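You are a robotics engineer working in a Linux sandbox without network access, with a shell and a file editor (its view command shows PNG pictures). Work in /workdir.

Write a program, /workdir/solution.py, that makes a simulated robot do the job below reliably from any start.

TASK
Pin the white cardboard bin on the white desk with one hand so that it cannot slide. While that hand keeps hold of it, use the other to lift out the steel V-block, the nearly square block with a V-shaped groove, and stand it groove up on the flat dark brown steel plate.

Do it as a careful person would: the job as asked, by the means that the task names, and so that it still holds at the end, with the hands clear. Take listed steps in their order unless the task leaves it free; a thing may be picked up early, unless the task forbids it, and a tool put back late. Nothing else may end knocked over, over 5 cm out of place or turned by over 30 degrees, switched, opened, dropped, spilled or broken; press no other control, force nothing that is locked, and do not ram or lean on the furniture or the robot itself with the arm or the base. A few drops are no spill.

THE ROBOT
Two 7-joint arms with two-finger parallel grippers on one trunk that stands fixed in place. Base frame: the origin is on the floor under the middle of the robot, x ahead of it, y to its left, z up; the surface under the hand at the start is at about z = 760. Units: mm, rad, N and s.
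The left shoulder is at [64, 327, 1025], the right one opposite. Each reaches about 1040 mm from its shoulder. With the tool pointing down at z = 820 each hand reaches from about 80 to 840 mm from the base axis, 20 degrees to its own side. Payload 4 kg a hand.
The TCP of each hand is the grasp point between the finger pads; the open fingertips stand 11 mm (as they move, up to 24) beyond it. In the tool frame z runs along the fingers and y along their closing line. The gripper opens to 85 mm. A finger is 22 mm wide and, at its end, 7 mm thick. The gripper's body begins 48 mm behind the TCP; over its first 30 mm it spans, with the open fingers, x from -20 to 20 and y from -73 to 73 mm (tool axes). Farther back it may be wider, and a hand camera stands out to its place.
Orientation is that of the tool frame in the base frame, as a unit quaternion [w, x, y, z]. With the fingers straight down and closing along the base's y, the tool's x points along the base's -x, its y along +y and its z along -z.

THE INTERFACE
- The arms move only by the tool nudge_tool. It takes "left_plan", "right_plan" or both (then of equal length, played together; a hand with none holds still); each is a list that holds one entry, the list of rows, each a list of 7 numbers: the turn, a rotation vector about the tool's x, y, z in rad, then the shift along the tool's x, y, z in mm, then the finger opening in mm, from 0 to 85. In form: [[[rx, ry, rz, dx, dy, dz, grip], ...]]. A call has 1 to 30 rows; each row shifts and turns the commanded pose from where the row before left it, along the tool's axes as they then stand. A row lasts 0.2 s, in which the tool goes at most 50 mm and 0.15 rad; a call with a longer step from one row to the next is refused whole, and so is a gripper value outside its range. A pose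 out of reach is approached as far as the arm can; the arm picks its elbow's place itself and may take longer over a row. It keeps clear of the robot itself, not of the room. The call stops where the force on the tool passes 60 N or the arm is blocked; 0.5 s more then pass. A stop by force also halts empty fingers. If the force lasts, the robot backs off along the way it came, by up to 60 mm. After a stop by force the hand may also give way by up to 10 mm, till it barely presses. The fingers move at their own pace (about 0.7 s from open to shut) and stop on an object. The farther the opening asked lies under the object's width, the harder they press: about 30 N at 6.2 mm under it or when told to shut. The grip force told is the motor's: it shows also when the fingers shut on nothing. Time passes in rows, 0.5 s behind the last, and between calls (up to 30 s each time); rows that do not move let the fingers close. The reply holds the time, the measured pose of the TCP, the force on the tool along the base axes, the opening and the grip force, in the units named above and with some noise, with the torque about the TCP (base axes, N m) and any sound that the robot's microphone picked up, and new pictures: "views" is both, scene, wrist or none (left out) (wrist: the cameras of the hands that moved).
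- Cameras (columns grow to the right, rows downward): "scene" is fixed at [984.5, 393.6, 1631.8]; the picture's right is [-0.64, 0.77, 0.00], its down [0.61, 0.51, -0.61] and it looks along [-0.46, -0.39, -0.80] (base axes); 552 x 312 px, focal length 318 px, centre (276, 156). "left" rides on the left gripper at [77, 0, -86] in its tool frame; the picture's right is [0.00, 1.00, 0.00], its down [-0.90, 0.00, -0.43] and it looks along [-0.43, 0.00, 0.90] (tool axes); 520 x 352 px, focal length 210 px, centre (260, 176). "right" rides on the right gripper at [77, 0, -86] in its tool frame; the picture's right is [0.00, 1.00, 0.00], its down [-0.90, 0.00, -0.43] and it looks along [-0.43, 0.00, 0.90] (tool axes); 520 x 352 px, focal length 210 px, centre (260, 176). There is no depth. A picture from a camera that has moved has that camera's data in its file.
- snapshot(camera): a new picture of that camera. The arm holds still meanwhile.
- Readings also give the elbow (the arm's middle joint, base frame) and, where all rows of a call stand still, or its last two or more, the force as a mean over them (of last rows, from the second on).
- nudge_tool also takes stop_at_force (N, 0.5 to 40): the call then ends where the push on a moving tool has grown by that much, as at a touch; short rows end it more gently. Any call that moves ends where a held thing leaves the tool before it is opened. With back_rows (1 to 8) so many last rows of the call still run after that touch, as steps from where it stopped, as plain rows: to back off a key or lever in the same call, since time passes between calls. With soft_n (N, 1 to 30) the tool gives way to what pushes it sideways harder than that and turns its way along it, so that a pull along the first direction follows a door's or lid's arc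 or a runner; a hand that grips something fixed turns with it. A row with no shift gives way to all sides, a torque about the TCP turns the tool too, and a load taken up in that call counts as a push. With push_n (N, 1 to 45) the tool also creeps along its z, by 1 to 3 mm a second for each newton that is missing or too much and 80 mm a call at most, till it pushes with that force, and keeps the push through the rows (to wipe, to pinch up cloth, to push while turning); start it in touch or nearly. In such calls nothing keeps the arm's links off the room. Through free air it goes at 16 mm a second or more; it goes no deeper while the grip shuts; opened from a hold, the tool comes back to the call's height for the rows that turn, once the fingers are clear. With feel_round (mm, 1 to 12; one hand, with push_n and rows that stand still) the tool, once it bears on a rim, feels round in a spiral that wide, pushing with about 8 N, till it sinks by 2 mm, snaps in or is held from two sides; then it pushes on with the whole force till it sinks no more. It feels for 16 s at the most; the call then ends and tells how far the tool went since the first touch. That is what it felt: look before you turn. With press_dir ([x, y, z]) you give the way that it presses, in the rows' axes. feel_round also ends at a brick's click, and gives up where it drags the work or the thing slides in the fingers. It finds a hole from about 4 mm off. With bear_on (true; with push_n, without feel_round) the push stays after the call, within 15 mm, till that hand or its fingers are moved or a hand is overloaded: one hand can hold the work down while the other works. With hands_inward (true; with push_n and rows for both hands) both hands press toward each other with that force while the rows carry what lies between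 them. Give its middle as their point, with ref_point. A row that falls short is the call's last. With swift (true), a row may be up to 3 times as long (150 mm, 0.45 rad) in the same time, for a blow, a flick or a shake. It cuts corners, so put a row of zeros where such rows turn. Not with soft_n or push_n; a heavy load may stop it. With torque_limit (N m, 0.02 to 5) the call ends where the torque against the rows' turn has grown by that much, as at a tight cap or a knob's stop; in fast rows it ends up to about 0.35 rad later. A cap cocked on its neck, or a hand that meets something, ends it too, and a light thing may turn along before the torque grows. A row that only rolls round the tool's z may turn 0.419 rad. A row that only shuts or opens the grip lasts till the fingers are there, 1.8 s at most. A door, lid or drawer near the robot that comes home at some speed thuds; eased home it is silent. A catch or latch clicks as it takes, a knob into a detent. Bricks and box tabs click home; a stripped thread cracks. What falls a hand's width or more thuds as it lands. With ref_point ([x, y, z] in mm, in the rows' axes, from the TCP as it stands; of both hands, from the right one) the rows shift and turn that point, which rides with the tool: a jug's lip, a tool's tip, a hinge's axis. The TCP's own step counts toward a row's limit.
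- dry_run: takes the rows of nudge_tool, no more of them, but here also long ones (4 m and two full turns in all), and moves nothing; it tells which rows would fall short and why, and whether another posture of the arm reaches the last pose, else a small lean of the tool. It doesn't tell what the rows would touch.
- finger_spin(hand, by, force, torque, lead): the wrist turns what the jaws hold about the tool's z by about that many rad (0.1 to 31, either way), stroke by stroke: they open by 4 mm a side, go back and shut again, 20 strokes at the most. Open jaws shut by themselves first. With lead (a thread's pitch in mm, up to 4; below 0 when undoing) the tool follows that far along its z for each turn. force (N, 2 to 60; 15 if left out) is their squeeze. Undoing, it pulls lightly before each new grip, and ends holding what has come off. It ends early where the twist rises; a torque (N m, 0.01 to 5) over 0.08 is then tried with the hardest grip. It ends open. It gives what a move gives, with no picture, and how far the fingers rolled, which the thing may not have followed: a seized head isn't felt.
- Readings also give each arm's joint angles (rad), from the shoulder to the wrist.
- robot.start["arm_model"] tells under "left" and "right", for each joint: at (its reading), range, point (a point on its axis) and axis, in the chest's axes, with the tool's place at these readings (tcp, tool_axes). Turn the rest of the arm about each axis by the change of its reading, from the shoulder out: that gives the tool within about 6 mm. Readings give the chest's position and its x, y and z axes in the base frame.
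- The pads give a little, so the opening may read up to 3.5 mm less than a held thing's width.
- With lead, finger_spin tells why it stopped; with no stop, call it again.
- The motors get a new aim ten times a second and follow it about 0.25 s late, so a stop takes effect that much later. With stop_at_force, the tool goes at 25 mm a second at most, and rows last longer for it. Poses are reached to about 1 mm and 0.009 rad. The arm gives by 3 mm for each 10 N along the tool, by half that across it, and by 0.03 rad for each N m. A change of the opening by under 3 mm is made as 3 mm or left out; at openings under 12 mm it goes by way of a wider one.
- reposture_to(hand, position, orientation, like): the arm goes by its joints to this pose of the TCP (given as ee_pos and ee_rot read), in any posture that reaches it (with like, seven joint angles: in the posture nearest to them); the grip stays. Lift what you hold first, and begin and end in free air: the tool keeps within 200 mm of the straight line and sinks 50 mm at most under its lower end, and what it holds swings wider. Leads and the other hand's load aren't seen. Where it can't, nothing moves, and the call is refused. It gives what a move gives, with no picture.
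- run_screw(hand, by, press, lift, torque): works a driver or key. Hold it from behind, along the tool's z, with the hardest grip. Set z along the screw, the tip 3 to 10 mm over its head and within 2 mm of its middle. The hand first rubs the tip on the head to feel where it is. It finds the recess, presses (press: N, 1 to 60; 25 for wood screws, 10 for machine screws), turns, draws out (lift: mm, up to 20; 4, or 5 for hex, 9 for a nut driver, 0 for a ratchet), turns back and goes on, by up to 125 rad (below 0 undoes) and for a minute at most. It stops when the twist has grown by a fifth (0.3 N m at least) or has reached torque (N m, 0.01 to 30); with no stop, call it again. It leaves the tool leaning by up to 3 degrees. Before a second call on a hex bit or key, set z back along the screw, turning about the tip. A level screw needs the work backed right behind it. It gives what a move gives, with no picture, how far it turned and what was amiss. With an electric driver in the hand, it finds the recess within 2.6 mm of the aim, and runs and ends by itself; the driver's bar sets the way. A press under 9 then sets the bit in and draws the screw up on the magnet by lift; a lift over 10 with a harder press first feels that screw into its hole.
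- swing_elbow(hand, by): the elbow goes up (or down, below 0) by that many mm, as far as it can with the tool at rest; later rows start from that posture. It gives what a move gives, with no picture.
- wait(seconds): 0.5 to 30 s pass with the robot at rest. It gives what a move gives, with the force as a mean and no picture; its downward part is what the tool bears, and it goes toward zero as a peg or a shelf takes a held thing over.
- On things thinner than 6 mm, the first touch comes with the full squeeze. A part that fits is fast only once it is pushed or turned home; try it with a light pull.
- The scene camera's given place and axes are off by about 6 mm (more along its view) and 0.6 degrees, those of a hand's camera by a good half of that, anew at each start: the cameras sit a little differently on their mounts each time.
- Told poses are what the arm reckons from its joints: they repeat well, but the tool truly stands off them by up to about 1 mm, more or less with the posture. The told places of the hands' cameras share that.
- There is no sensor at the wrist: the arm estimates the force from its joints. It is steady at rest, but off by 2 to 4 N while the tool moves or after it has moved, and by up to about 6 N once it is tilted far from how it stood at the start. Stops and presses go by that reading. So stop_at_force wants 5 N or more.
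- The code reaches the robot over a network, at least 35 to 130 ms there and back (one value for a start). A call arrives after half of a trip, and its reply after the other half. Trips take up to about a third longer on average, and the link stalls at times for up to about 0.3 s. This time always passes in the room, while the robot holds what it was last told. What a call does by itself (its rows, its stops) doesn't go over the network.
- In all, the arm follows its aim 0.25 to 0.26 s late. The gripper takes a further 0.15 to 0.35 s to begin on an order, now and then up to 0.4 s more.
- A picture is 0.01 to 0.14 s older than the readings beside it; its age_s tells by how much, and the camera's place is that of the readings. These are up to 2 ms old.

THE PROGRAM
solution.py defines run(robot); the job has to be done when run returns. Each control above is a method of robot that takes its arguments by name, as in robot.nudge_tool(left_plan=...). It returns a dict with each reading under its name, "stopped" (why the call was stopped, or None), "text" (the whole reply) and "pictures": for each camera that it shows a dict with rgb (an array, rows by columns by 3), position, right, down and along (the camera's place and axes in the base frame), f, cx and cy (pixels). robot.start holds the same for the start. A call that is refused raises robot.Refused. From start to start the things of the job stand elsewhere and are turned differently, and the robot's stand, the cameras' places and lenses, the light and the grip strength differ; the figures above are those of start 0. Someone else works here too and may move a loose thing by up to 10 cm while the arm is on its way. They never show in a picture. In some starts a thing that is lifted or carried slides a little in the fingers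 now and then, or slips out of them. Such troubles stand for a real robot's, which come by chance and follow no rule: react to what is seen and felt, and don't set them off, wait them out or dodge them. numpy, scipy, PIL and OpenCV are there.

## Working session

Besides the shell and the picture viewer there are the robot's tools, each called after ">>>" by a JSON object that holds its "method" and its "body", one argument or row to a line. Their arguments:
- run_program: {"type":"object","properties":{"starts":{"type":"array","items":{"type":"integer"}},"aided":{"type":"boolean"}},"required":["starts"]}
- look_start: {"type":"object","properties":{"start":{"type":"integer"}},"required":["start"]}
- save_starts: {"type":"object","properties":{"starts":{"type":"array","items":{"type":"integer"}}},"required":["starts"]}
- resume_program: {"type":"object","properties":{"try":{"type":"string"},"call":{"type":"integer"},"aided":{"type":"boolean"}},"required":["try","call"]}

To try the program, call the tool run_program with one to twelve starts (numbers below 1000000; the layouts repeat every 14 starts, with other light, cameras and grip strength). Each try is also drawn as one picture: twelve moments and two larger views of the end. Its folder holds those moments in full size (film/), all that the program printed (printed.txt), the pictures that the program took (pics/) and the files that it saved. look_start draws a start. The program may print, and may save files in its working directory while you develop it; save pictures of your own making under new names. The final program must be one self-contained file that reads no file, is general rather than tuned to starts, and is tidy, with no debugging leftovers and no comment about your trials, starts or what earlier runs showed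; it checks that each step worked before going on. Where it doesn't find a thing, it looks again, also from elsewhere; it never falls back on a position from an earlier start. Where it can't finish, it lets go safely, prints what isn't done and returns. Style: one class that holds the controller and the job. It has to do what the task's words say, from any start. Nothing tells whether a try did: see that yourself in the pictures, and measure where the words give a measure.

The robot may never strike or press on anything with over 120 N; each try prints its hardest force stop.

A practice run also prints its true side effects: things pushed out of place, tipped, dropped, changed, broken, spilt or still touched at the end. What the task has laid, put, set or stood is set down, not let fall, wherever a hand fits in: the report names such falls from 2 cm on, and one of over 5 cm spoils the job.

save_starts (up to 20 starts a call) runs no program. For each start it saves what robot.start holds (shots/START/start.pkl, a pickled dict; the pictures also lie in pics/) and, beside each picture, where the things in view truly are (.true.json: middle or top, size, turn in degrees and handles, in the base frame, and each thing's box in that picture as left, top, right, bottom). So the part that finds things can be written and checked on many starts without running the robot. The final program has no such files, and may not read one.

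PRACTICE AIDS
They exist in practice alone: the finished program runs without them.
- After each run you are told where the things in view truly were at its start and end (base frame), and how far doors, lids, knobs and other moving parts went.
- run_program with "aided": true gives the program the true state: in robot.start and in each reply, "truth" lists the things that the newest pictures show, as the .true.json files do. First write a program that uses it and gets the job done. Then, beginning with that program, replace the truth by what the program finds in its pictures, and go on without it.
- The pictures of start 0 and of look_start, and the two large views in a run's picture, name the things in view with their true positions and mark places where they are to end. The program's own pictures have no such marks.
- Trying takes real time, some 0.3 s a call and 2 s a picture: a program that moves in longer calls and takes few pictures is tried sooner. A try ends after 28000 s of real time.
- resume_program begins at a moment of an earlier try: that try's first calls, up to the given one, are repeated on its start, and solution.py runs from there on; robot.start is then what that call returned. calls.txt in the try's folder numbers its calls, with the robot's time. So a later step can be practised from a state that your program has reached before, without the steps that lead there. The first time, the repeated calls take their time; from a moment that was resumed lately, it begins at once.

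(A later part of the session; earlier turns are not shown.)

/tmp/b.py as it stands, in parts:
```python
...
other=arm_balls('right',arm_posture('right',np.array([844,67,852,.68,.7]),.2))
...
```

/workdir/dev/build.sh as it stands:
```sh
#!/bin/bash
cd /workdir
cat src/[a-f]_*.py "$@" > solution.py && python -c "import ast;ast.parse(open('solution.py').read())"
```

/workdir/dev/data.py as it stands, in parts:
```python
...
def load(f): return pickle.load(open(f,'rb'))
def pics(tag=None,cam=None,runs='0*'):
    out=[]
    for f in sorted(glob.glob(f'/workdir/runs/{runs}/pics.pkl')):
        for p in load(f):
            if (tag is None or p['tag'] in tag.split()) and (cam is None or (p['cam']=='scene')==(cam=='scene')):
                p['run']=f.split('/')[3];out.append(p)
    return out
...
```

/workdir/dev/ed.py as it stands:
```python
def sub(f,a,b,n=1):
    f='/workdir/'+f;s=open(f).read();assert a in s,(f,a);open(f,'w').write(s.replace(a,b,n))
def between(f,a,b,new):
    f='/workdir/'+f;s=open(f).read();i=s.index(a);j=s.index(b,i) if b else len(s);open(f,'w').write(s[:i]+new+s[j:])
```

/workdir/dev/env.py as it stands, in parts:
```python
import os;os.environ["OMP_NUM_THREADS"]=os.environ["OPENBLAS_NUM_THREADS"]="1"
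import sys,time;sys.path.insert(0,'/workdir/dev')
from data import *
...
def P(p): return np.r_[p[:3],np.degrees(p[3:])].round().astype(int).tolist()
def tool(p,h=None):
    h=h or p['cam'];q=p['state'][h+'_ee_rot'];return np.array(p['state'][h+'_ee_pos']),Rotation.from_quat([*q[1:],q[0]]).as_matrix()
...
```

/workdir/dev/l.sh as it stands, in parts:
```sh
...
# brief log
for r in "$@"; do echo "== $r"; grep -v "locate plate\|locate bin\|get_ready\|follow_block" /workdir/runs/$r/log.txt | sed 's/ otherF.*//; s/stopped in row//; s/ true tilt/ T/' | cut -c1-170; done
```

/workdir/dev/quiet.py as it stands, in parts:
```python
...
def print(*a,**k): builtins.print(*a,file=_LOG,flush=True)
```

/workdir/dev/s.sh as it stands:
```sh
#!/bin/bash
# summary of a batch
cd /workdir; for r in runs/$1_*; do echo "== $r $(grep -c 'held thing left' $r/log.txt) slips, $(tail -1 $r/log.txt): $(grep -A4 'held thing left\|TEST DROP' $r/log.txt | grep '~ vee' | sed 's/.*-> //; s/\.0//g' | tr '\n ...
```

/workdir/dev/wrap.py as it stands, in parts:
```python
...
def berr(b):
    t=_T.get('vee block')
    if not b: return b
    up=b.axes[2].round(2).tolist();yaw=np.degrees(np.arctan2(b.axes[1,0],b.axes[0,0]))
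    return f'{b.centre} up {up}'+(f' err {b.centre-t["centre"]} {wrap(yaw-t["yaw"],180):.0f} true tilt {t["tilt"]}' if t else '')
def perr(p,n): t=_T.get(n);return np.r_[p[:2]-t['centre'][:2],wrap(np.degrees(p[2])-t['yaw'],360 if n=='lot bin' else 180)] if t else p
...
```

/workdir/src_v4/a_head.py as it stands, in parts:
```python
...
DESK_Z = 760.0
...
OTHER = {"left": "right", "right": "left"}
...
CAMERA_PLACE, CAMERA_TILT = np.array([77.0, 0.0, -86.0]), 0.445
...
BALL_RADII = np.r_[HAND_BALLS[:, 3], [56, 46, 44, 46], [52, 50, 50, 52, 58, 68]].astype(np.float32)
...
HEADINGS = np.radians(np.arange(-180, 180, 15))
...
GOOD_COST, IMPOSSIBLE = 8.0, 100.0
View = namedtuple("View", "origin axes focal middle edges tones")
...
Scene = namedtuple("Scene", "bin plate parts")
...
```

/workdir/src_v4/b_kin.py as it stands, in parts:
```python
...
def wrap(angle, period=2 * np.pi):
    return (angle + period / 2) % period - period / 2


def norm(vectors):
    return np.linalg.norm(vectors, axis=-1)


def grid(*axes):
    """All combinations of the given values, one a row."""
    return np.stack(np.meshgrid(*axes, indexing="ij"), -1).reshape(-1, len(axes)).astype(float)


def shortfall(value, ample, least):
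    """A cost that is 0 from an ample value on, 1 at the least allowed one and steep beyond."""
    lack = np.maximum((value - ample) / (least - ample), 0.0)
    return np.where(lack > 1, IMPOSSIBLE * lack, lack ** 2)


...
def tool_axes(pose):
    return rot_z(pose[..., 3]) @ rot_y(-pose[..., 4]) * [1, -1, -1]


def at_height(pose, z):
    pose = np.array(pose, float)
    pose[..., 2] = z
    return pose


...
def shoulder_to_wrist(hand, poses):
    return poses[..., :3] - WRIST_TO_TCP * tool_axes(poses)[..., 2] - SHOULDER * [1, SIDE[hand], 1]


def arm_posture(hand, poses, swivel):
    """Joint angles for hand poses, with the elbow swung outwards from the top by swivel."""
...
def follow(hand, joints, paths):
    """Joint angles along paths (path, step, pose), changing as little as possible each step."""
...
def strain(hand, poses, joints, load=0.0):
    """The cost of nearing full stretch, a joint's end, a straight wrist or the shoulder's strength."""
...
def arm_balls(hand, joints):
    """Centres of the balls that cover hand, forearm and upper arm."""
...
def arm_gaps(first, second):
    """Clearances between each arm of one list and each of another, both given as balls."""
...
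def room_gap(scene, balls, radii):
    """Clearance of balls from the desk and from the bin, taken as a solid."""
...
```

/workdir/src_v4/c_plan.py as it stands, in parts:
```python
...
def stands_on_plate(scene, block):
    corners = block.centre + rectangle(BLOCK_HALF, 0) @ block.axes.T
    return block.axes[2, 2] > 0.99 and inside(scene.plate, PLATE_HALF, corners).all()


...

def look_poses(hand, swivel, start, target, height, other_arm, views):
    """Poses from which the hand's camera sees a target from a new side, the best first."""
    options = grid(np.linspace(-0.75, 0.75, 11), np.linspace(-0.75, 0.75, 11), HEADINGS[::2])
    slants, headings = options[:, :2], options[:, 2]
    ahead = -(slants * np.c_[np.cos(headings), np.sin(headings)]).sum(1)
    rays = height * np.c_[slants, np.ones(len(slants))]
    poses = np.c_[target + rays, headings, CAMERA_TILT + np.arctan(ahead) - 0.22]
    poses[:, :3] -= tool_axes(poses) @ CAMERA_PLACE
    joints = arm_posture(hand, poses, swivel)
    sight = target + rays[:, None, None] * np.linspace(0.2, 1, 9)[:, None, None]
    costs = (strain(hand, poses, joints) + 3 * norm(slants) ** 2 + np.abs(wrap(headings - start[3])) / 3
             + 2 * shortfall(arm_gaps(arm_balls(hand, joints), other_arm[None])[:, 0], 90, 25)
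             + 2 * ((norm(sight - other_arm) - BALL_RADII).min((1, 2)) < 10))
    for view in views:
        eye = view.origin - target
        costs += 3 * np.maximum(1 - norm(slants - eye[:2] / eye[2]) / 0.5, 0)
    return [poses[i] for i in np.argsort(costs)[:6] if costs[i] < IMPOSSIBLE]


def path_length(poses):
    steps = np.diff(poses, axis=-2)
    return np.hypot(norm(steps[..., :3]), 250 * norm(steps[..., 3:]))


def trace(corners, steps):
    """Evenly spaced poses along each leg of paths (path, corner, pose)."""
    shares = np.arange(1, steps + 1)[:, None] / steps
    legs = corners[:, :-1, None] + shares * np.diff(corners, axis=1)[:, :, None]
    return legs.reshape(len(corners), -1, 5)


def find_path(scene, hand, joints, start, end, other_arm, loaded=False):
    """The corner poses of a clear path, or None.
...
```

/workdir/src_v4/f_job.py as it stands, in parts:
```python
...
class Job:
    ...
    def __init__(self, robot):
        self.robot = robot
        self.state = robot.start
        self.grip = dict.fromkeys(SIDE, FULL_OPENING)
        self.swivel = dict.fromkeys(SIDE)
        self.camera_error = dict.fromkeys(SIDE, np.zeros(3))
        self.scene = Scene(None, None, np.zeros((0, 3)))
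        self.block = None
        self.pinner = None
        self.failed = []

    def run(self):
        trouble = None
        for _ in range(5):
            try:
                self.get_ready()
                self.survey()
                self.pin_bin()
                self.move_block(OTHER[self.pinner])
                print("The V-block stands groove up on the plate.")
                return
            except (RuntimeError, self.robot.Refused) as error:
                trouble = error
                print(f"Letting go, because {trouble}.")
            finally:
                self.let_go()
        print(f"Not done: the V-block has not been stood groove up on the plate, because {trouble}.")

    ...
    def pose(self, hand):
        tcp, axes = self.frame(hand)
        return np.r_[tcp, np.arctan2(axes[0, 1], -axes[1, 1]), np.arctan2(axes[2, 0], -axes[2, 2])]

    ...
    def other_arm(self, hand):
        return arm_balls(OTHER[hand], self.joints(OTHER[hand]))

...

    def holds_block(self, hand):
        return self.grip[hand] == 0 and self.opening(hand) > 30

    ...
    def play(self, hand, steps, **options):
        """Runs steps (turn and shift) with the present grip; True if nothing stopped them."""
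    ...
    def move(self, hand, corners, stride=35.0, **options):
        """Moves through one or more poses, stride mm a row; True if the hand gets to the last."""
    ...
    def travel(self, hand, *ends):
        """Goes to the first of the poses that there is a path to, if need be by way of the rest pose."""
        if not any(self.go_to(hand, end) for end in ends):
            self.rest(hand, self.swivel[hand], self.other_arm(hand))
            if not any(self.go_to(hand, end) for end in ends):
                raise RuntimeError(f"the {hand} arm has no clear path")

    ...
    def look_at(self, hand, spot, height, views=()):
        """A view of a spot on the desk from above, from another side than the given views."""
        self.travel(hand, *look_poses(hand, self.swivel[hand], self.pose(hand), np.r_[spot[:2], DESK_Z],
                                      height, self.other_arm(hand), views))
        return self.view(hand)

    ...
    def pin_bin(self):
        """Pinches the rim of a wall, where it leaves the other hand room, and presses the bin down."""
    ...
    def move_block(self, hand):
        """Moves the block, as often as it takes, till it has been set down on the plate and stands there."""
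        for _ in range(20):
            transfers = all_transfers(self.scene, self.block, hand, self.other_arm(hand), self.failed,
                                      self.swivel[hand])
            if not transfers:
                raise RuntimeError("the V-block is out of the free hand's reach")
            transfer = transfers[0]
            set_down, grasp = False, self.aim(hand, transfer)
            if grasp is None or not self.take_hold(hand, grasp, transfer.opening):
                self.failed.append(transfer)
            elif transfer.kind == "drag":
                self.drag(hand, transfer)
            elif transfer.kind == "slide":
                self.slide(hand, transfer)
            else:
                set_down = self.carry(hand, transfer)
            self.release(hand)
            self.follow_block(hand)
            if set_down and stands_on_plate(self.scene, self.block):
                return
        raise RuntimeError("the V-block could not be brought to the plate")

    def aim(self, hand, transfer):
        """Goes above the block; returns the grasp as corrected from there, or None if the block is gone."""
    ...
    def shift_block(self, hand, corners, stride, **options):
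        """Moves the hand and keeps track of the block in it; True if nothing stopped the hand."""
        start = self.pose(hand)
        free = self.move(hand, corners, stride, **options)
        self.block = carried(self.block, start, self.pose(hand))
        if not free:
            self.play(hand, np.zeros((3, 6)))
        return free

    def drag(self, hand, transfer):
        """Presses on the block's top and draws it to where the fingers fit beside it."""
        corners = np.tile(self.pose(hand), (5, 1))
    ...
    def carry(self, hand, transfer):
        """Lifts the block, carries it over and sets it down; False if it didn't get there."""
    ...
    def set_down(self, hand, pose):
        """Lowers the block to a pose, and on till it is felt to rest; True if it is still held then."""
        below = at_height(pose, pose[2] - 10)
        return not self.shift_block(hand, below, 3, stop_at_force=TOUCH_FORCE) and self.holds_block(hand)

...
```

```bash
cd /workdir && grep -h "STOP carry.*touch" runs/01[89]_*/log.txt runs/02[014]_*/log.txt | awk '{print $7}' | sort -n | uniq -c | tr '\n' ' '; echo
cat > /tmp/c.py <<'E'
import sys;sys.path.insert(0,'/workdir/dev')
from ed import *
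between('src/c_plan.py','def look_poses(','def path_length(','''def look_poses(scene, hand, swivel, start, target, height, other_arm, views):
    """Poses from which the hand's camera sees a target from a new side, the best first.

    Where the arm is at a stretch, the camera comes lower and has the target just above the fingers.
    """
    options = grid(np.linspace(-0.75, 0.75, 11), np.linspace(-0.75, 0.75, 11), HEADINGS[::2], [0, 1])
    slants, headings, low = options[:, :2], options[:, 2], options[:, 3]
    ahead = -(slants * np.c_[np.cos(headings), np.sin(headings)]).sum(1)
    rays = height * (1 - 0.2 * low[:, None]) * np.c_[slants, np.ones(len(slants))]
    poses = np.c_[target + rays, headings, CAMERA_TILT + np.arctan(ahead) - 0.22 * (1 - low)]
    poses[:, :3] -= tool_axes(poses) @ CAMERA_PLACE
    joints = arm_posture(hand, poses, swivel)
    balls = arm_balls(hand, joints)
    sight = target + rays[:, None, None] * np.linspace(0.2, 1, 9)[:, None, None]
    costs = (strain(hand, poses, joints) + 3 * norm(slants) ** 2 + np.abs(wrap(headings - start[3])) / 3
             + 2 * shortfall(arm_gaps(balls, other_arm[None])[:, 0], 90, 25)
             + 2 * ((norm(sight - other_arm) - BALL_RADII).min((1, 2)) < 10)
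             + low * (2.5 + shortfall(room_gap(scene, balls, BALL_RADII), 45, 20)))
    for view in views:
        eye = view.origin - target
        novelty = norm(slants - eye[:2] / eye[2])
        costs += 3 * np.maximum(1 - novelty / 0.5, 0) + IMPOSSIBLE * (novelty < 0.1)
    return [poses[i] for i in np.argsort(costs)[:6] if costs[i] < IMPOSSIBLE]


''')
sub('src/f_job.py','''        self.travel(hand, *look_poses(hand, self.swivel[hand], self.pose(hand), np.r_[spot[:2], DESK_Z],
                                      height, self.other_arm(hand), views))
''','''        self.travel(hand, *look_poses(self.scene, hand, self.swivel[hand], self.pose(hand),
                                      np.r_[spot[:2], DESK_Z], height, self.other_arm(hand), views))
''')
sub('src/f_job.py','below = at_height(pose, pose[2] - 10)','below = at_height(pose, pose[2] - 18)')
sub('src/f_job.py','''        self.pinner = None
        self.failed = []
''','''        self.was_set_down = False
        self.pinner = None
        self.failed = []
''')
sub('src/f_job.py','''                self.pin_bin()
                self.move_block(OTHER[self.pinner])
''','''                if not self.is_done():
                    self.pin_bin()
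                    self.move_block(OTHER[self.pinner])
''')
sub('src/f_job.py','''    def holds_block(self, hand):
''','''    def is_done(self):
        return self.was_set_down and stands_on_plate(self.scene, self.block)

    def holds_block(self, hand):
''')
sub('src/f_job.py','set_down, grasp = False, self.aim(hand, transfer)','self.was_set_down = False\n            grasp = self.aim(hand, transfer)')
sub('src/f_job.py','                set_down = self.carry(hand, transfer)','                self.was_set_down = self.carry(hand, transfer)')
sub('src/f_job.py','if set_down and stands_on_plate(self.scene, self.block):','if self.is_done():')
E
python /tmp/c.py && diff -r src_v4 src | head -120
cat > /tmp/d.py <<'E'
exec(open('/workdir/dev/env.py').read())
import pickle
ps=pickle.load(open('/workdir/runs/024_start5015/pics.pkl','rb'))
p=[p for p in ps if 179<p['state']['time_s']<181][0]
sc=Scene(*p['scene']);other=arm_balls('right',np.array(p['state']['right_joint angles']))
views=[View(np.array(p['position']),*[None]*5)];start=np.array([714,-303,839,-.78,1.05]);tg=np.array([719,-307,760.])
for i in range(5):
    t=time.time();q=look_poses(sc,'left',1.45,start,tg,270,other,views);eye=q[0][:3]+tool_axes(q[0])@CAMERA_PLACE
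    print(len(q),P(q[0]),eye,round(time.time()-t,2));views.append(View(eye,*[None]*5));start=q[0]
E
python /tmp/d.py
```

```text
      1 12       1 14       2 17      11 18      18 19 
diff -r src_v4/c_plan.py src/c_plan.py
342,345c342,348
< def look_poses(hand, swivel, start, target, height, other_arm, views):
<     """Poses from which the hand's camera sees a target from a new side, the best first."""
<     options = grid(np.linspace(-0.75, 0.75, 11), np.linspace(-0.75, 0.75, 11), HEADINGS[::2])
<     slants, headings = options[:, :2], options[:, 2]
---
> def look_poses(scene, hand, swivel, start, target, height, other_arm, views):
>     """Poses from which the hand's camera sees a target from a new side, the best first.
> 
>     Where the arm is at a stretch, the camera comes lower and has the target just above the fingers.
>     """
>     options = grid(np.linspace(-0.75, 0.75, 11), np.linspace(-0.75, 0.75, 11), HEADINGS[::2], [0, 1])
>     slants, headings, low = options[:, :2], options[:, 2], options[:, 3]
347,348c350,351
<     rays = height * np.c_[slants, np.ones(len(slants))]
<     poses = np.c_[target + rays, headings, CAMERA_TILT + np.arctan(ahead) - 0.22]
---
>     rays = height * (1 - 0.2 * low[:, None]) * np.c_[slants, np.ones(len(slants))]
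>     poses = np.c_[target + rays, headings, CAMERA_TILT + np.arctan(ahead) - 0.22 * (1 - low)]
350a354
>     balls = arm_balls(hand, joints)
353,354c357,359
<              + 2 * shortfall(arm_gaps(arm_balls(hand, joints), other_arm[None])[:, 0], 90, 25)
<              + 2 * ((norm(sight - other_arm) - BALL_RADII).min((1, 2)) < 10))
---
>              + 2 * shortfall(arm_gaps(balls, other_arm[None])[:, 0], 90, 25)
>              + 2 * ((norm(sight - other_arm) - BALL_RADII).min((1, 2)) < 10)
>              + low * (2.5 + shortfall(room_gap(scene, balls, BALL_RADII), 45, 20)))
357c362,363
<         costs += 3 * np.maximum(1 - norm(slants - eye[:2] / eye[2]) / 0.5, 0)
---
>         novelty = norm(slants - eye[:2] / eye[2])
>         costs += 3 * np.maximum(1 - novelty / 0.5, 0) + IMPOSSIBLE * (novelty < 0.1)
diff -r src_v4/f_job.py src/f_job.py
13a14
>         self.was_set_down = False
23,24c24,26
<                 self.pin_bin()
<                 self.move_block(OTHER[self.pinner])
---
>                 if not self.is_done():
>                     self.pin_bin()
>                     self.move_block(OTHER[self.pinner])
57a60,62
>     def is_done(self):
>         return self.was_set_down and stands_on_plate(self.scene, self.block)
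> 
168,169c173,174
<         self.travel(hand, *look_poses(hand, self.swivel[hand], self.pose(hand), np.r_[spot[:2], DESK_Z],
<                                       height, self.other_arm(hand), views))
---
>         self.travel(hand, *look_poses(self.scene, hand, self.swivel[hand], self.pose(hand),
>                                       np.r_[spot[:2], DESK_Z], height, self.other_arm(hand), views))
275c280,281
<             set_down, grasp = False, self.aim(hand, transfer)
---
>             self.was_set_down = False
>             grasp = self.aim(hand, transfer)
283c289
<                 set_down = self.carry(hand, transfer)
---
>                 self.was_set_down = self.carry(hand, transfer)
286c292
<             if set_down and stands_on_plate(self.scene, self.block):
---
>             if self.is_done():
359c365
<         below = at_height(pose, pose[2] - 10)
---
>         below = at_height(pose, pose[2] - 18)
6 [533, -133, 919, -60, 59] [ 516.5 -104.5 1030. ] 0.14
6 [591, -294, 867, -30, 61] [ 557.  -274.6  976. ] 0.09
6 [653, -195, 866, -30, 60] [ 621.8 -177.4  976. ] 0.09
6 [614, -289, 864, -30, 56] [ 589.4 -274.6  976. ] 0.08
6 [658, -166, 868, -30, 63] [ 621.8 -145.   976. ] 0.08
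```

```bash
cd /workdir && cat > /tmp/c.py <<'E'
import sys;sys.path.insert(0,'/workdir/dev')
from ed import *
sub('src/f_job.py','''        start = self.pose(hand)
        free = self.move(hand, corners, stride, **options)
''','''        start, held = self.pose(hand), self.holds_block(hand)
        free = self.move(hand, corners, stride, **options)
''')
sub('src/f_job.py','''            self.play(hand, np.zeros((3, 6)))
        return free
''','''            self.play(hand, np.zeros((3, 6)))
        if held and not self.holds_block(hand):
            print("The V-block has slipped out of the fingers and has to be picked up again.")
        return free
''')
E
python /tmp/c.py && dev/build.sh dev/wrap.py && awk 'length>116' src/*.py
```

```text
(no output)
```

>>> {"method": "run_program", "body": {
  "starts": [5015,5014,5017,5019,213,5016],
  "aided": true
}}

```text
start 5015: the program ran to its end; ended at 509 s after 164 calls; force stops 0; side effects: none; picture: runs/025_start5015/film.png
truly, at the start (base frame, mm): lot bin middle [794.0, 258.0, 805.0], turned -142.0 degrees; vee block middle [713.0, 273.0, 781.0], turned 152.0 degrees; steel plate middle [772.0, -282.0, 763.0], turned 50.0 degrees; shop towel middle [516.0, -366.0, 764.0], its own corners [[397.0, -284.0, 761.0], [396.0, -291.0, 762.0], [403.0, -290.0, 764.0], [408.0, -286.0, 765.0]], 27% lying open
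truly, at the end (base frame, mm): lot bin middle [792.0, 258.0, 805.0], turned -142.0 degrees; vee block middle [723.0, -308.0, 784.0], turned 135.0 degrees; steel plate middle [772.0, -282.0, 763.0], turned 50.0 degrees; shop towel middle [516.0, -366.0, 764.0], its own corners [[397.0, -284.0, 761.0], [396.0, -291.0, 762.0], [403.0, -290.0, 764.0], [408.0, -286.0, 765.0]], 27% lying open; strap clamp middle [737.0, 345.0, 771.0], turned -45.0 degrees; chuck jaw middle [798.0, 373.0, 781.0], turned -77.0 degrees; strap clamp middle [791.0, 151.0, 771.0], turned -35.0 degrees
The V-block has slipped out of the fingers and has to be picked up again.
The V-block has slipped out of the fingers and has to be picked up again.
The V-block has slipped out of the fingers and has to be picked up again.
Letting go, because the left arm has no clear path.
The V-block stands groove up on the plate.

start 5014: the program ran to its end; ended at 221 s after 71 calls; force stops 0; side effects: none; picture: runs/025_start5014/film.png
truly, at the start (base frame, mm): lot bin middle [751.0, 289.0, 805.0], turned 51.0 degrees; vee block middle [834.0, 292.0, 781.0], turned -15.0 degrees; steel plate middle [843.0, -150.0, 763.0], turned -148.0 degrees; chuck jaw middle [651.0, 271.0, 781.0], turned -53.0 degrees; strap clamp middle [727.0, 393.0, 771.0], turned 158.0 degrees; chuck jaw middle [772.0, 175.0, 781.0], turned 116.0 degrees; strap clamp middle [825.0, 217.0, 771.0], turned 148.0 degrees
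truly, at the end (base frame, mm): lot bin middle [751.0, 290.0, 805.0], turned 51.0 degrees; vee block middle [790.0, -158.0, 784.0], turned -45.0 degrees; steel plate middle [843.0, -150.0, 763.0], turned -148.0 degrees; strap clamp middle [727.0, 394.0, 771.0], turned 158.0 degrees; shop towel middle [766.0, -366.0, 764.0], its own corners [[647.0, -284.0, 761.0], [646.0, -291.0, 762.0], [653.0, -290.0, 764.0], [658.0, -286.0, 765.0]], 27% lying open
The V-block stands groove up on the plate.

start 5017: the program ran to its end; ended at 225 s after 82 calls; force stops 0; side effects: none; picture: runs/025_start5017/film.png
truly, at the start (base frame, mm): lot bin middle [684.0, 247.0, 805.0], turned -69.0 degrees; vee block middle [645.0, 174.0, 781.0], turned -135.0 degrees; steel plate middle [791.0, -195.0, 763.0], turned 126.0 degrees; chuck jaw middle [575.0, 286.0, 781.0], turned -4.0 degrees; strap clamp middle [585.0, 219.0, 771.0], turned 28.0 degrees; shop towel middle [716.0, -416.0, 764.0], its own corners [[597.0, -334.0, 761.0], [596.0, -341.0, 762.0], [603.0, -340.0, 764.0], [608.0, -336.0, 765.0]], 27% lying open
truly, at the end (base frame, mm): lot bin middle [684.0, 247.0, 805.0], turned -69.0 degrees; vee block middle [744.0, -168.0, 784.0], turned -60.0 degrees; steel plate middle [791.0, -195.0, 763.0], turned 126.0 degrees; chuck jaw middle [575.0, 286.0, 781.0], turned -4.0 degrees; strap clamp middle [584.0, 219.0, 771.0], turned 28.0 degrees; chuck jaw middle [718.0, 343.0, 781.0], turned -173.0 degrees; shop towel middle [716.0, -416.0, 764.0], its own corners [[597.0, -334.0, 761.0], [596.0, -341.0, 762.0], [603.0, -340.0, 764.0], [608.0, -336.0, 765.0]], 27% lying open; strap clamp middle [786.0, 216.0, 771.0], turned 38.0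 degrees
The V-block has slipped out of the fingers and has to be picked up again.
The V-block has slipped out of the fingers and has to be picked up again.
The V-block stands groove up on the plate.

start 5019: the program ran to its end; ended at 198 s after 67 calls; force stops 0; side effects: none; picture: runs/025_start5019/film.png
truly, at the start (base frame, mm): lot bin middle [879.0, 71.0, 805.0], turned -46.0 degrees; vee block middle [871.0, -12.0, 781.0], turned -113.0 degrees; steel plate middle [789.0, -287.0, 763.0], turned 5.0 degrees; chuck jaw middle [763.0, 66.0, 781.0], turned 19.0 degrees; shop towel middle [766.0, -466.0, 764.0], its own corners [[647.0, -384.0, 761.0], [646.0, -391.0, 762.0], [653.0, -390.0, 764.0], [658.0, -386.0, 765.0]], 27% lying open
truly, at the end (base frame, mm): lot bin middle [879.0, 72.0, 805.0], turned -47.0 degrees; vee block middle [737.0, -270.0, 784.0], turned -120.0 degrees; steel plate middle [789.0, -287.0, 763.0], turned 5.0 degrees; shop towel middle [766.0, -466.0, 764.0], its own corners [[647.0, -384.0, 761.0], [646.0, -391.0, 762.0], [653.0, -390.0, 764.0], [658.0, -386.0, 765.0]], 27% lying open
The V-block stands groove up on the plate.

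start 213: the program ran to its end; ended at 210 s after 68 calls; force stops 0; side effects: none; picture: runs/025_start213/film.png
truly, at the start (base frame, mm): lot bin middle [794.0, 258.0, 805.0], turned -142.0 degrees; vee block middle [713.0, 273.0, 781.0], turned 152.0 degrees; steel plate middle [772.0, -282.0, 763.0], turned 50.0 degrees; shop towel middle [516.0, -366.0, 764.0], its own corners [[397.0, -284.0, 761.0], [396.0, -291.0, 762.0], [403.0, -290.0, 764.0], [408.0, -286.0, 765.0]], 27% lying open; strap clamp middle [738.0, 345.0, 771.0], turned -44.0 degrees; chuck jaw middle [799.0, 374.0, 781.0], turned -77.0 degrees
truly, at the end (base frame, mm): lot bin middle [795.0, 257.0, 805.0], turned -141.0 degrees; vee block middle [724.0, -305.0, 784.0], turned 135.0 degrees; steel plate middle [772.0, -282.0, 763.0], turned 50.0 degrees; shop towel middle [516.0, -366.0, 764.0], its own corners [[397.0, -284.0, 761.0], [396.0, -291.0, 762.0], [403.0, -290.0, 764.0], [408.0, -286.0, 765.0]], 27% lying open; strap clamp middle [739.0, 344.0, 771.0], turned -44.0 degrees; chuck jaw middle [800.0, 373.0, 781.0], turned -76.0 degrees; strap clamp middle [795.0, 150.0, 771.0], turned -35.0 degrees
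The V-block stands groove up on the plate.

start 5016: the program ran to its end; ended at 162 s after 53 calls; force stops 0; side effects: none; picture: runs/025_start5016/film.png
truly, at the start (base frame, mm): lot bin middle [681.0, 333.0, 805.0], turned 105.0 degrees; vee block middle [728.0, 401.0, 781.0], turned 38.0 degrees; steel plate middle [603.0, -70.0, 763.0], turned 25.0 degrees; strap clamp middle [583.0, 375.0, 771.0], turned -149.0 degrees; chuck jaw middle [636.0, 242.0, 781.0], turned 1.0 degrees
truly, at the end (base frame, mm): lot bin middle [682.0, 335.0, 805.0], turned 105.0 degrees; vee block middle [603.0, -73.0, 784.0], turned -105.0 degrees; steel plate middle [603.0, -70.0, 763.0], turned 25.0 degrees; strap clamp middle [584.0, 377.0, 771.0], turned -149.0 degrees; shop towel middle [716.0, -366.0, 764.0], its own corners [[597.0, -284.0, 761.0], [596.0, -291.0, 762.0], [603.0, -290.0, 764.0], [608.0, -286.0, 765.0]], 27% lying open; chuck jaw middle [637.0, 243.0, 781.0], turned 1.0 degrees; strap clamp middle [784.0, 351.0, 771.0], turned -158.0 degrees
The V-block stands groove up on the plate.
```

```bash
cd /workdir && grep -v "locate plate\|locate bin\|follow_block\|confirm_block" runs/025_start5015/log.txt | sed 's/ otherF.*//; s/stopped in row//; s/ true tilt/ T/' | cut -c1-170; dev/s.sh 025; grep -h "locate_block" runs/025_start501[4679]/log.txt runs/025_start213/log.txt | cut -c1-150; grep -h "STOP carry.*touch" runs/025_*/log.txt
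```

```text
   22 get_ready [ 2.2 -1.8  2.4] [-1.5  1.5 -5.3]
   48 locate_block 4 349/0.55 125/0.44 7/0.43 77/0.38 66/0.36 lead 223 [714.7 274.6 781. ] up [0.0, 0.0, 1.0] err [1.7 1.6 0. ] 0 T 0
   48 survey [3.2 1.7 0.6] [-3.3 -1.3 -0.4] [714.7 274.6 781. ] up [0.0, 0.0, 1.0] err [1.7 1.6 0. ] 0 T 0 419
   48 full_cost left 14.3 16.0
   48 best_plan 14.8 left [844, 67, 852, 39, 40] 1.45
   98 pin_bin [843, 67, 852, 38, 40] F [-1.3, -2.3, 6.6] open 5.9
   98 all_transfers slide14 lift10 (1.45, [713, 273, 795, 51, 15], [773, 243, 795, 45, 15], 71)
  120 take_hold True [711, 273, 797, 50, 15] F [0.9, 1.9, 3.1] open 50.4
  123 slide [774, 244, 797, 45, 15] F [2.3, 2.4, 1.3] open 50.4
  128   ~ vee block [713.0, 274.0, 781.0] 152.0 -> [774.0, 244.0, 781.0] 136.0 0
  131 locate_block 2 178/0.56 104/0.55 -10/0.27 76/0.47 74/0.47 lead 73 [774.1 246.1 781. ] up [0.0, 0.0, 1.0] err [0.1 2.1 0. ] 0 T 0
  131 all_transfers lift10 (1.45, [769, 251, 787, -44, 65], [714, -302, 790, -45, 65], 59)
  158 take_hold True [769, 248, 787, -44, 65] F [-2.2, 0.4, -1.1] open 44.0
  158   STOP carry  7 (left hand): the held thing left the tool [[768.4, 247.6, 880.3]]
  161 PRINT The V-block has slipped out of the fingers and has to be picked up again.
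  161 carry False [768, 248, 880, -44, 65] F [0.0, -1.3, -1.5] open 0.0
  164   ~ vee block [774.0, 244.0, 781.0] 136.0 -> [782.0, 243.0, 781.0] 131.0 0
  167 locate_block 2 154/0.58 67/0.50 26/0.41 50/0.43 41/0.44 lead 87 [783.9 242.9 781. ] up [0.0, 0.0, 1.0] err [ 1.9 -0.1  0. ] -0 T 0
  167 all_transfers lift11 (1.45, [779, 248, 788, -49, 60], [715, -302, 791, -45, 60], 59)
  192 take_hold True [778, 247, 789, -49, 60] F [-1.3, -0.3, -1.0] open 44.0
  195 find_path NONE left [779, 247, 910, -49, 60] [715, -302, 836, -45, 60]
  195 carry False [779, 247, 910, -49, 60] F [0.7, -0.5, -5.8] open 44.0
  203   STOP release  15 (left hand): touch [[780.4, 244.9, 788.5]]
  213   ~ vee block [782.0, 243.0, 781.0] 131.0 -> [784.0, 241.0, 781.0] 131.0 0
  216 locate_block 2 166/0.59 69/0.49 15/0.62 50/0.45 52/0.46 lead 97 [786.  240.4 781. ] up [0.0, 0.0, 1.0] err [ 2.  -0.6  0. ] 0 T 0
  216 all_transfers slide11 lift9 (1.45, [784, 242, 795, -49, 20], [814, 242, 795, -30, 20], 59)
  245 take_hold True [784, 243, 796, -49, 20] F [1.4, -0.3, 0.1] open 44.0
  249 slide [814, 242, 796, -30, 20] F [1.2, -0.5, -0.4] open 44.0
  254   ~ vee block [784.0, 241.0, 781.0] 131.0 -> [815.0, 241.0, 781.0] 150.0 0
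  257 locate_block 2 205/0.61 61/0.45 15/0.39 56/0.40 37/0.37 lead 143 [816.8 241.4 781. ] up [0.0, 0.0, 1.0] err [1.8 0.4 0. ] 0 T 0
  257 all_transfers lift9 (1.45, [810, 245, 787, -30, 65], [714, -302, 790, -45, 65], 59)
  279 take_hold True [811, 244, 787, -30, 65] F [-0.6, -0.2, -1.3] open 44.0
  279   STOP carry  5 (left hand): the held thing left the tool [[810.9, 243.4, 846.3]]
  282 PRINT The V-block has slipped out of the fingers and has to be picked up again.
  282 carry False [811, 243, 846, -30, 65] F [0.4, -0.3, -2.2] open 0.0
  285   ~ vee block [815.0, 241.0, 781.0] 150.0 -> [817.0, 242.0, 781.0] 150.0 0
  290 locate_block 2 142/0.56 63/0.48 21/0.46 40/0.41 44/0.40 lead 79 [818.9 241.4 781. ] up [0.0, 0.0, 1.0] err [ 1.9 -0.6  0. ] -0 T 0
  290 all_transfers lift10 (1.45, [813, 245, 787, -30, 65], [714, -302, 790, -45, 65], 59)
  316 take_hold True [811, 245, 787, -30, 65] F [1.5, -1.5, -1.4] open 44.0
  318   STOP carry  11 (left hand): the held thing left the tool [[621.6, 228.2, 907.0]]
  322 PRINT The V-block has slipped out of the fingers and has to be picked up again.
  322 carry False [622, 228, 907, -14, 65] F [-0.7, -1.1, -1.4] open 0.0
  324   ~ vee block [817.0, 242.0, 781.0] 150.0 -> [703.0, 241.0, 788.0] -81.0 90
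  329   ~ vee block [703.0, 241.0, 788.0] -81.0 -> [703.0, 241.0, 788.0] -94.0 90
  329 locate_block 2 0/0.00 0/0.00 117/0.53 0/0.00 0/0.00 lead 117 [703.7 242.5 788. ] up [-1.0, 0.0, 0.0] err [0.7 1.5 0. ] -20 T 90
  329 all_transfers lift9 (1.45, [705, 246, 799, 66, -25], [714, -302, 787, -45, 65], 59)
  347   ~ vee block [703.0, 241.0, 788.0] -94.0 -> [702.0, 241.0, 788.0] -96.0 90
  355 take_hold True [704, 246, 799, 66, -25] F [0.2, 0.6, 1.0] open 44.0
  368   ~ vee block [702.0, 241.0, 788.0] -96.0 -> [723.0, -309.0, 829.0] 135.0 0
  368   STOP carry  21 (left hand): touch [[715.3, -301.8, 787.5]]
  374 carry True [714, -301, 788, -45, 65] F [-0.3, -1.5, -4.9] open 44.0
  378   ~ vee block [723.0, -309.0, 829.0] 135.0 -> [723.0, -308.0, 784.0] 135.0 0
  383 locate_block 2 67/0.41 2/0.31 7/0.34 6/0.33 9/0.34 lead 0 None
  398 PRINT Letting go, because the left arm has no clear path.
  408 get_ready [ 2.2 -1.8  2.4] [-1.5  1.5 -5.3]
  430 locate_block 4 11/0.36 18/0.42 14/0.44 2/0.32 13/0.39 lead 0 None
  456 locate_block 5 23/0.57 29/0.69 -0/0.26 -4/0.29 -4/0.29 lead 0 None
  495 locate_block 2 278/0.70 122/0.57 15/0.33 87/0.48 119/0.57 lead 156 [ 721.9 -309.2  784. ] up [0.0, 0.0, 1.0] err [-1.1 -1.2  0. ] -1 T 0
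  495 survey [3.1 1.3 0.3] [-3.1 -1.6 -0.3] [ 721.9 -309.2  784. ] up [0.0, 0.0, 1.0] err [-1.1 -1.2  0. ] -1 T 0 418
  495 PRINT The V-block stands groove up on the plate.
  508 cpu 276
== runs/025_start213 0 slips,   210 cpu 101: 
   89 hover right 0.2 0.67
== runs/025_start5014 0 slips,   221 cpu 97: 
  221 move MISS let_go right [3, 2, 3, 0, 0]
== runs/025_start5015 3 slips,   508 cpu 276: [782, 243, 781] 131 0;[817, 242, 781] 150 0;[703, 241, 788] -81 90;[703, 241, 788] -94 90;
  195 find_path NONE left [779, 247, 910, -49, 60] [715, -302, 836, -45, 60]
  398 PRINT Letting go, because the left arm has no clear path.
== runs/025_start5016 0 slips,   162 cpu 78: 
  162 move MISS let_go right [4, -1, 1, 0, 0]
== runs/025_start5017 2 slips,   225 cpu 114: [757, -112, 784] -58 0;[745, -148, 784] -54 0;
== runs/025_start5019 0 slips,   198 cpu 82: 
   59 locate_block 4 224/0.44 77/0.38 -4/0.21 52/0.35 19/0.32 lead 148 [834.5 293.  781. ] up [0.0, 0.0, 1.0] err [0.5 1.  0. ] -1 true tilt 0
  149 locate_block 2 179/0.57 33/0.37 8/0.34 73/0.43 38/0.37 lead 106 [834.4 292.3 781. ] up [0.0, 0.0, 1.0] err [-0.6  0.3  0. ] -1 true tilt 0
  195 locate_block 2 177/0.57 56/0.43 8/0.31 17/0.33 22/0.36 lead 121 [ 790.3 -157.4  784. ] up [0.0, 0.0, 1.0] err [0.3 0.6 0. ] -0 true tilt 0
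   43 locate_block 4 342/0.52 54/0.35 -34/0.25 81/0.38 78/0.38 lead 261 [729.4 402.5 781. ] up [0.0, 0.0, 1.0] err [1.4 1.5 0. ] -0 true tilt 0
  138 locate_block 2 234/0.63 100/0.52 15/0.38 57/0.43 49/0.41 lead 135 [604.4 -71.9 784. ] up [0.0, 0.0, 1.0] err [1.4 1.1 0. ] 0 true tilt 0
   46 locate_block 4 427/0.62 180/0.50 185/0.43 182/0.47 136/0.44 lead 245 [645.1 171.7 781. ] up [0.0, 0.0, 1.0] err [ 0.1 -2.3  0. ] -0 true tilt 0
  136 locate_block 2 207/0.60 64/0.44 -15/0.27 49/0.40 36/0.38 lead 143 [ 756.7 -112.6  784. ] up [0.0, 0.0, 1.0] err [-0.3 -0.6  0. ] 0 true tilt 0
  168 locate_block 2 227/0.62 131/0.60 0/0.00 53/0.41 84/0.49 lead 96 [ 744.9 -147.8  784. ] up [0.0, 0.0, 1.0] err [-0.1  0.2  0. ] 0 true tilt 0
  202 locate_block 2 274/0.68 119/0.56 12/0.37 24/0.40 10/0.35 lead 155 [ 743.9 -167.4  784. ] up [0.0, 0.0, 1.0] err [-0.1  0.6  0. ] -0 true tilt 0
   48 locate_block 4 352/0.52 91/0.39 20/0.32 114/0.41 99/0.41 lead 238 [871.8 -12.3 781. ] up [0.0, 0.0, 1.0] err [ 0.8 -0.3  0. ] -1 true tilt 0
  128 locate_block 2 199/0.57 92/0.49 6/0.32 41/0.54 42/0.54 lead 106 [903.4   6.2 781. ] up [0.0, 0.0, 1.0] err [ 0.4 -0.8  0. ] 0 true tilt 0
  175 locate_block 2 197/0.57 77/0.46 51/0.49 49/0.56 23/0.40 lead 120 [ 737.2 -269.9  784. ] up [0.0, 0.0, 1.0] err [0.2 0.1 0. ] 0 true tilt 0
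   46 locate_block 4 308/0.53 129/0.44 -5/0.23 177/0.48 187/0.51 lead 122 [711.4 273.  781. ] up [0.0, 0.0, 1.0] err [-1.6  0.   0. ] -1 true tilt 0
  133 locate_block 2 202/0.59 82/0.50 16/0.34 99/0.51 100/0.51 lead 102 [770.  240.9 781. ] up [0.0, 0.0, 1.0] err [-1.  -0.1  0. ] -0 true tilt 0
  188 locate_block 2 147/0.54 63/0.46 42/0.39 73/0.52 55/0.47 lead 74 [ 723.8 -304.4  784. ] up [0.0, 0.0, 1.0] err [-0.2  0.6  0. ] -0 true tilt 0
  173   STOP carry stopped in row 21 (left hand): touch [[719.4, -299.6, 790.1]]
  182   STOP carry stopped in row 20 (left hand): touch [[786.6, -154.3, 794.8]]
  368   STOP carry stopped in row 21 (left hand): touch [[715.3, -301.8, 787.5]]
  125   STOP carry stopped in row 19 (left hand): touch [[605.4, -68.1, 794.6]]
  190   STOP carry stopped in row 19 (left hand): touch [[741.4, -163.6, 794.5]]
  161   STOP carry stopped in row 20 (left hand): touch [[731.7, -266.7, 791.8]]
```

```bash
cd /workdir && cat > /tmp/d.py <<'E'
exec(open('/workdir/dev/env.py').read())
import pickle
ps=pickle.load(open('/workdir/runs/025_start5015/pics.pkl','rb'))
g=[p for p in ps if 377<p['state']['time_s']<390];p=g[-1]
sc=Scene(*p['scene']);other=arm_balls('right',np.array(p['state']['right_joint angles']))
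def pose(p):
    t,a=tool(p);return np.r_[t,np.arctan2(a[0,1],-a[1,1]),np.arctan2(a[2,0],-a[2,2])]
views=[View(np.array(q['position']),*[None]*5) for q in g];start=pose(p);tg=np.r_[p['block'][0][:2],760.]
J=np.array(p['state']['left_joint angles'])
print([P(pose(q)) for q in g])
for q in look_poses(sc,'left',1.45,start,tg,270,other,views):
    j=arm_posture('left',q,1.45);b=arm_balls('left',j)
    f=follow('left',J,trace(np.array([[start,q]]),40))[0,-1]
    print(P(q),'strain %.1f %.1f'%(strain('left',q,j),strain('left',q,f)),'reach %.0f'%norm(shoulder_to_wrist('left',q)),'gap %.0f %.0f'%(arm_gaps(b[None],other[None])[0,0],arm_gaps(arm_balls('left',f)[None],other[None])[0,0]),'room %.0f %.0f'%(room_gap(sc,b,BALL_RADII),room_gap(sc,arm_balls('left',f),BALL_RADII)),find_path(sc,'left',J,start,q,other) is not None)
E
python /tmp/d.py; grep -A12 " 383 locate_block" runs/025_start5015/log.txt | cut -c1-150; awk '$2>376 && $2<410' runs/025_start5015/calls.txt
```

```text
[[714, -301, 833, -45, 65], [537, -137, 919, -60, 58]]
  383 locate_block 2 67/0.41 2/0.31 7/0.34 6/0.33 9/0.34 lead 0 None
  398 PRINT Letting go, because the left arm has no clear path.
  408 get_ready [ 2.2 -1.8  2.4] [-1.5  1.5 -5.3]
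  408 locate plate 3 424/0.56
  412 locate plate 1 380/0.85
  412 locate bin 3 766/0.44
  420 locate bin 1 825/0.62
  430 relocate bin 4 1919/0.53
  430 locate_block 4 11/0.36 18/0.42 14/0.44 2/0.32 13/0.39 lead 0 None
  456 locate_block 5 23/0.57 29/0.69 -0/0.26 -4/0.29 -4/0.29 lead 0 None
  495 locate_block 2 278/0.70 122/0.57 15/0.33 87/0.48 119/0.57 lead 156 [ 721.9 -309.2  784. ] up [0.0, 0.0, 1.0] err [-1.1 -1.2  0. ] -1 true tilt 0
  495 survey [3.1 1.3 0.3] [-3.1 -1.6 -0.3] [ 721.9 -309.2  784. ] up [0.0, 0.0, 1.0] err [-1.1 -1.2  0. ] -1 true tilt 0 418
  495 PRINT The V-block stands groove up on the plate.
130 377.1 s nudge_tool
131 378.5 s nudge_tool
132 378.6 s snapshot
133 382.9 s nudge_tool
134 382.9 s snapshot
135 395.8 s nudge_tool
136 397.7 s reposture_to
137 399.1 s nudge_tool
138 400.9 s nudge_tool
139 402.2 s nudge_tool
140 407.0 s nudge_tool
141 408.4 s reposture_to
142 408.5 s snapshot
143 408.6 s snapshot
144 408.8 s snapshot
```

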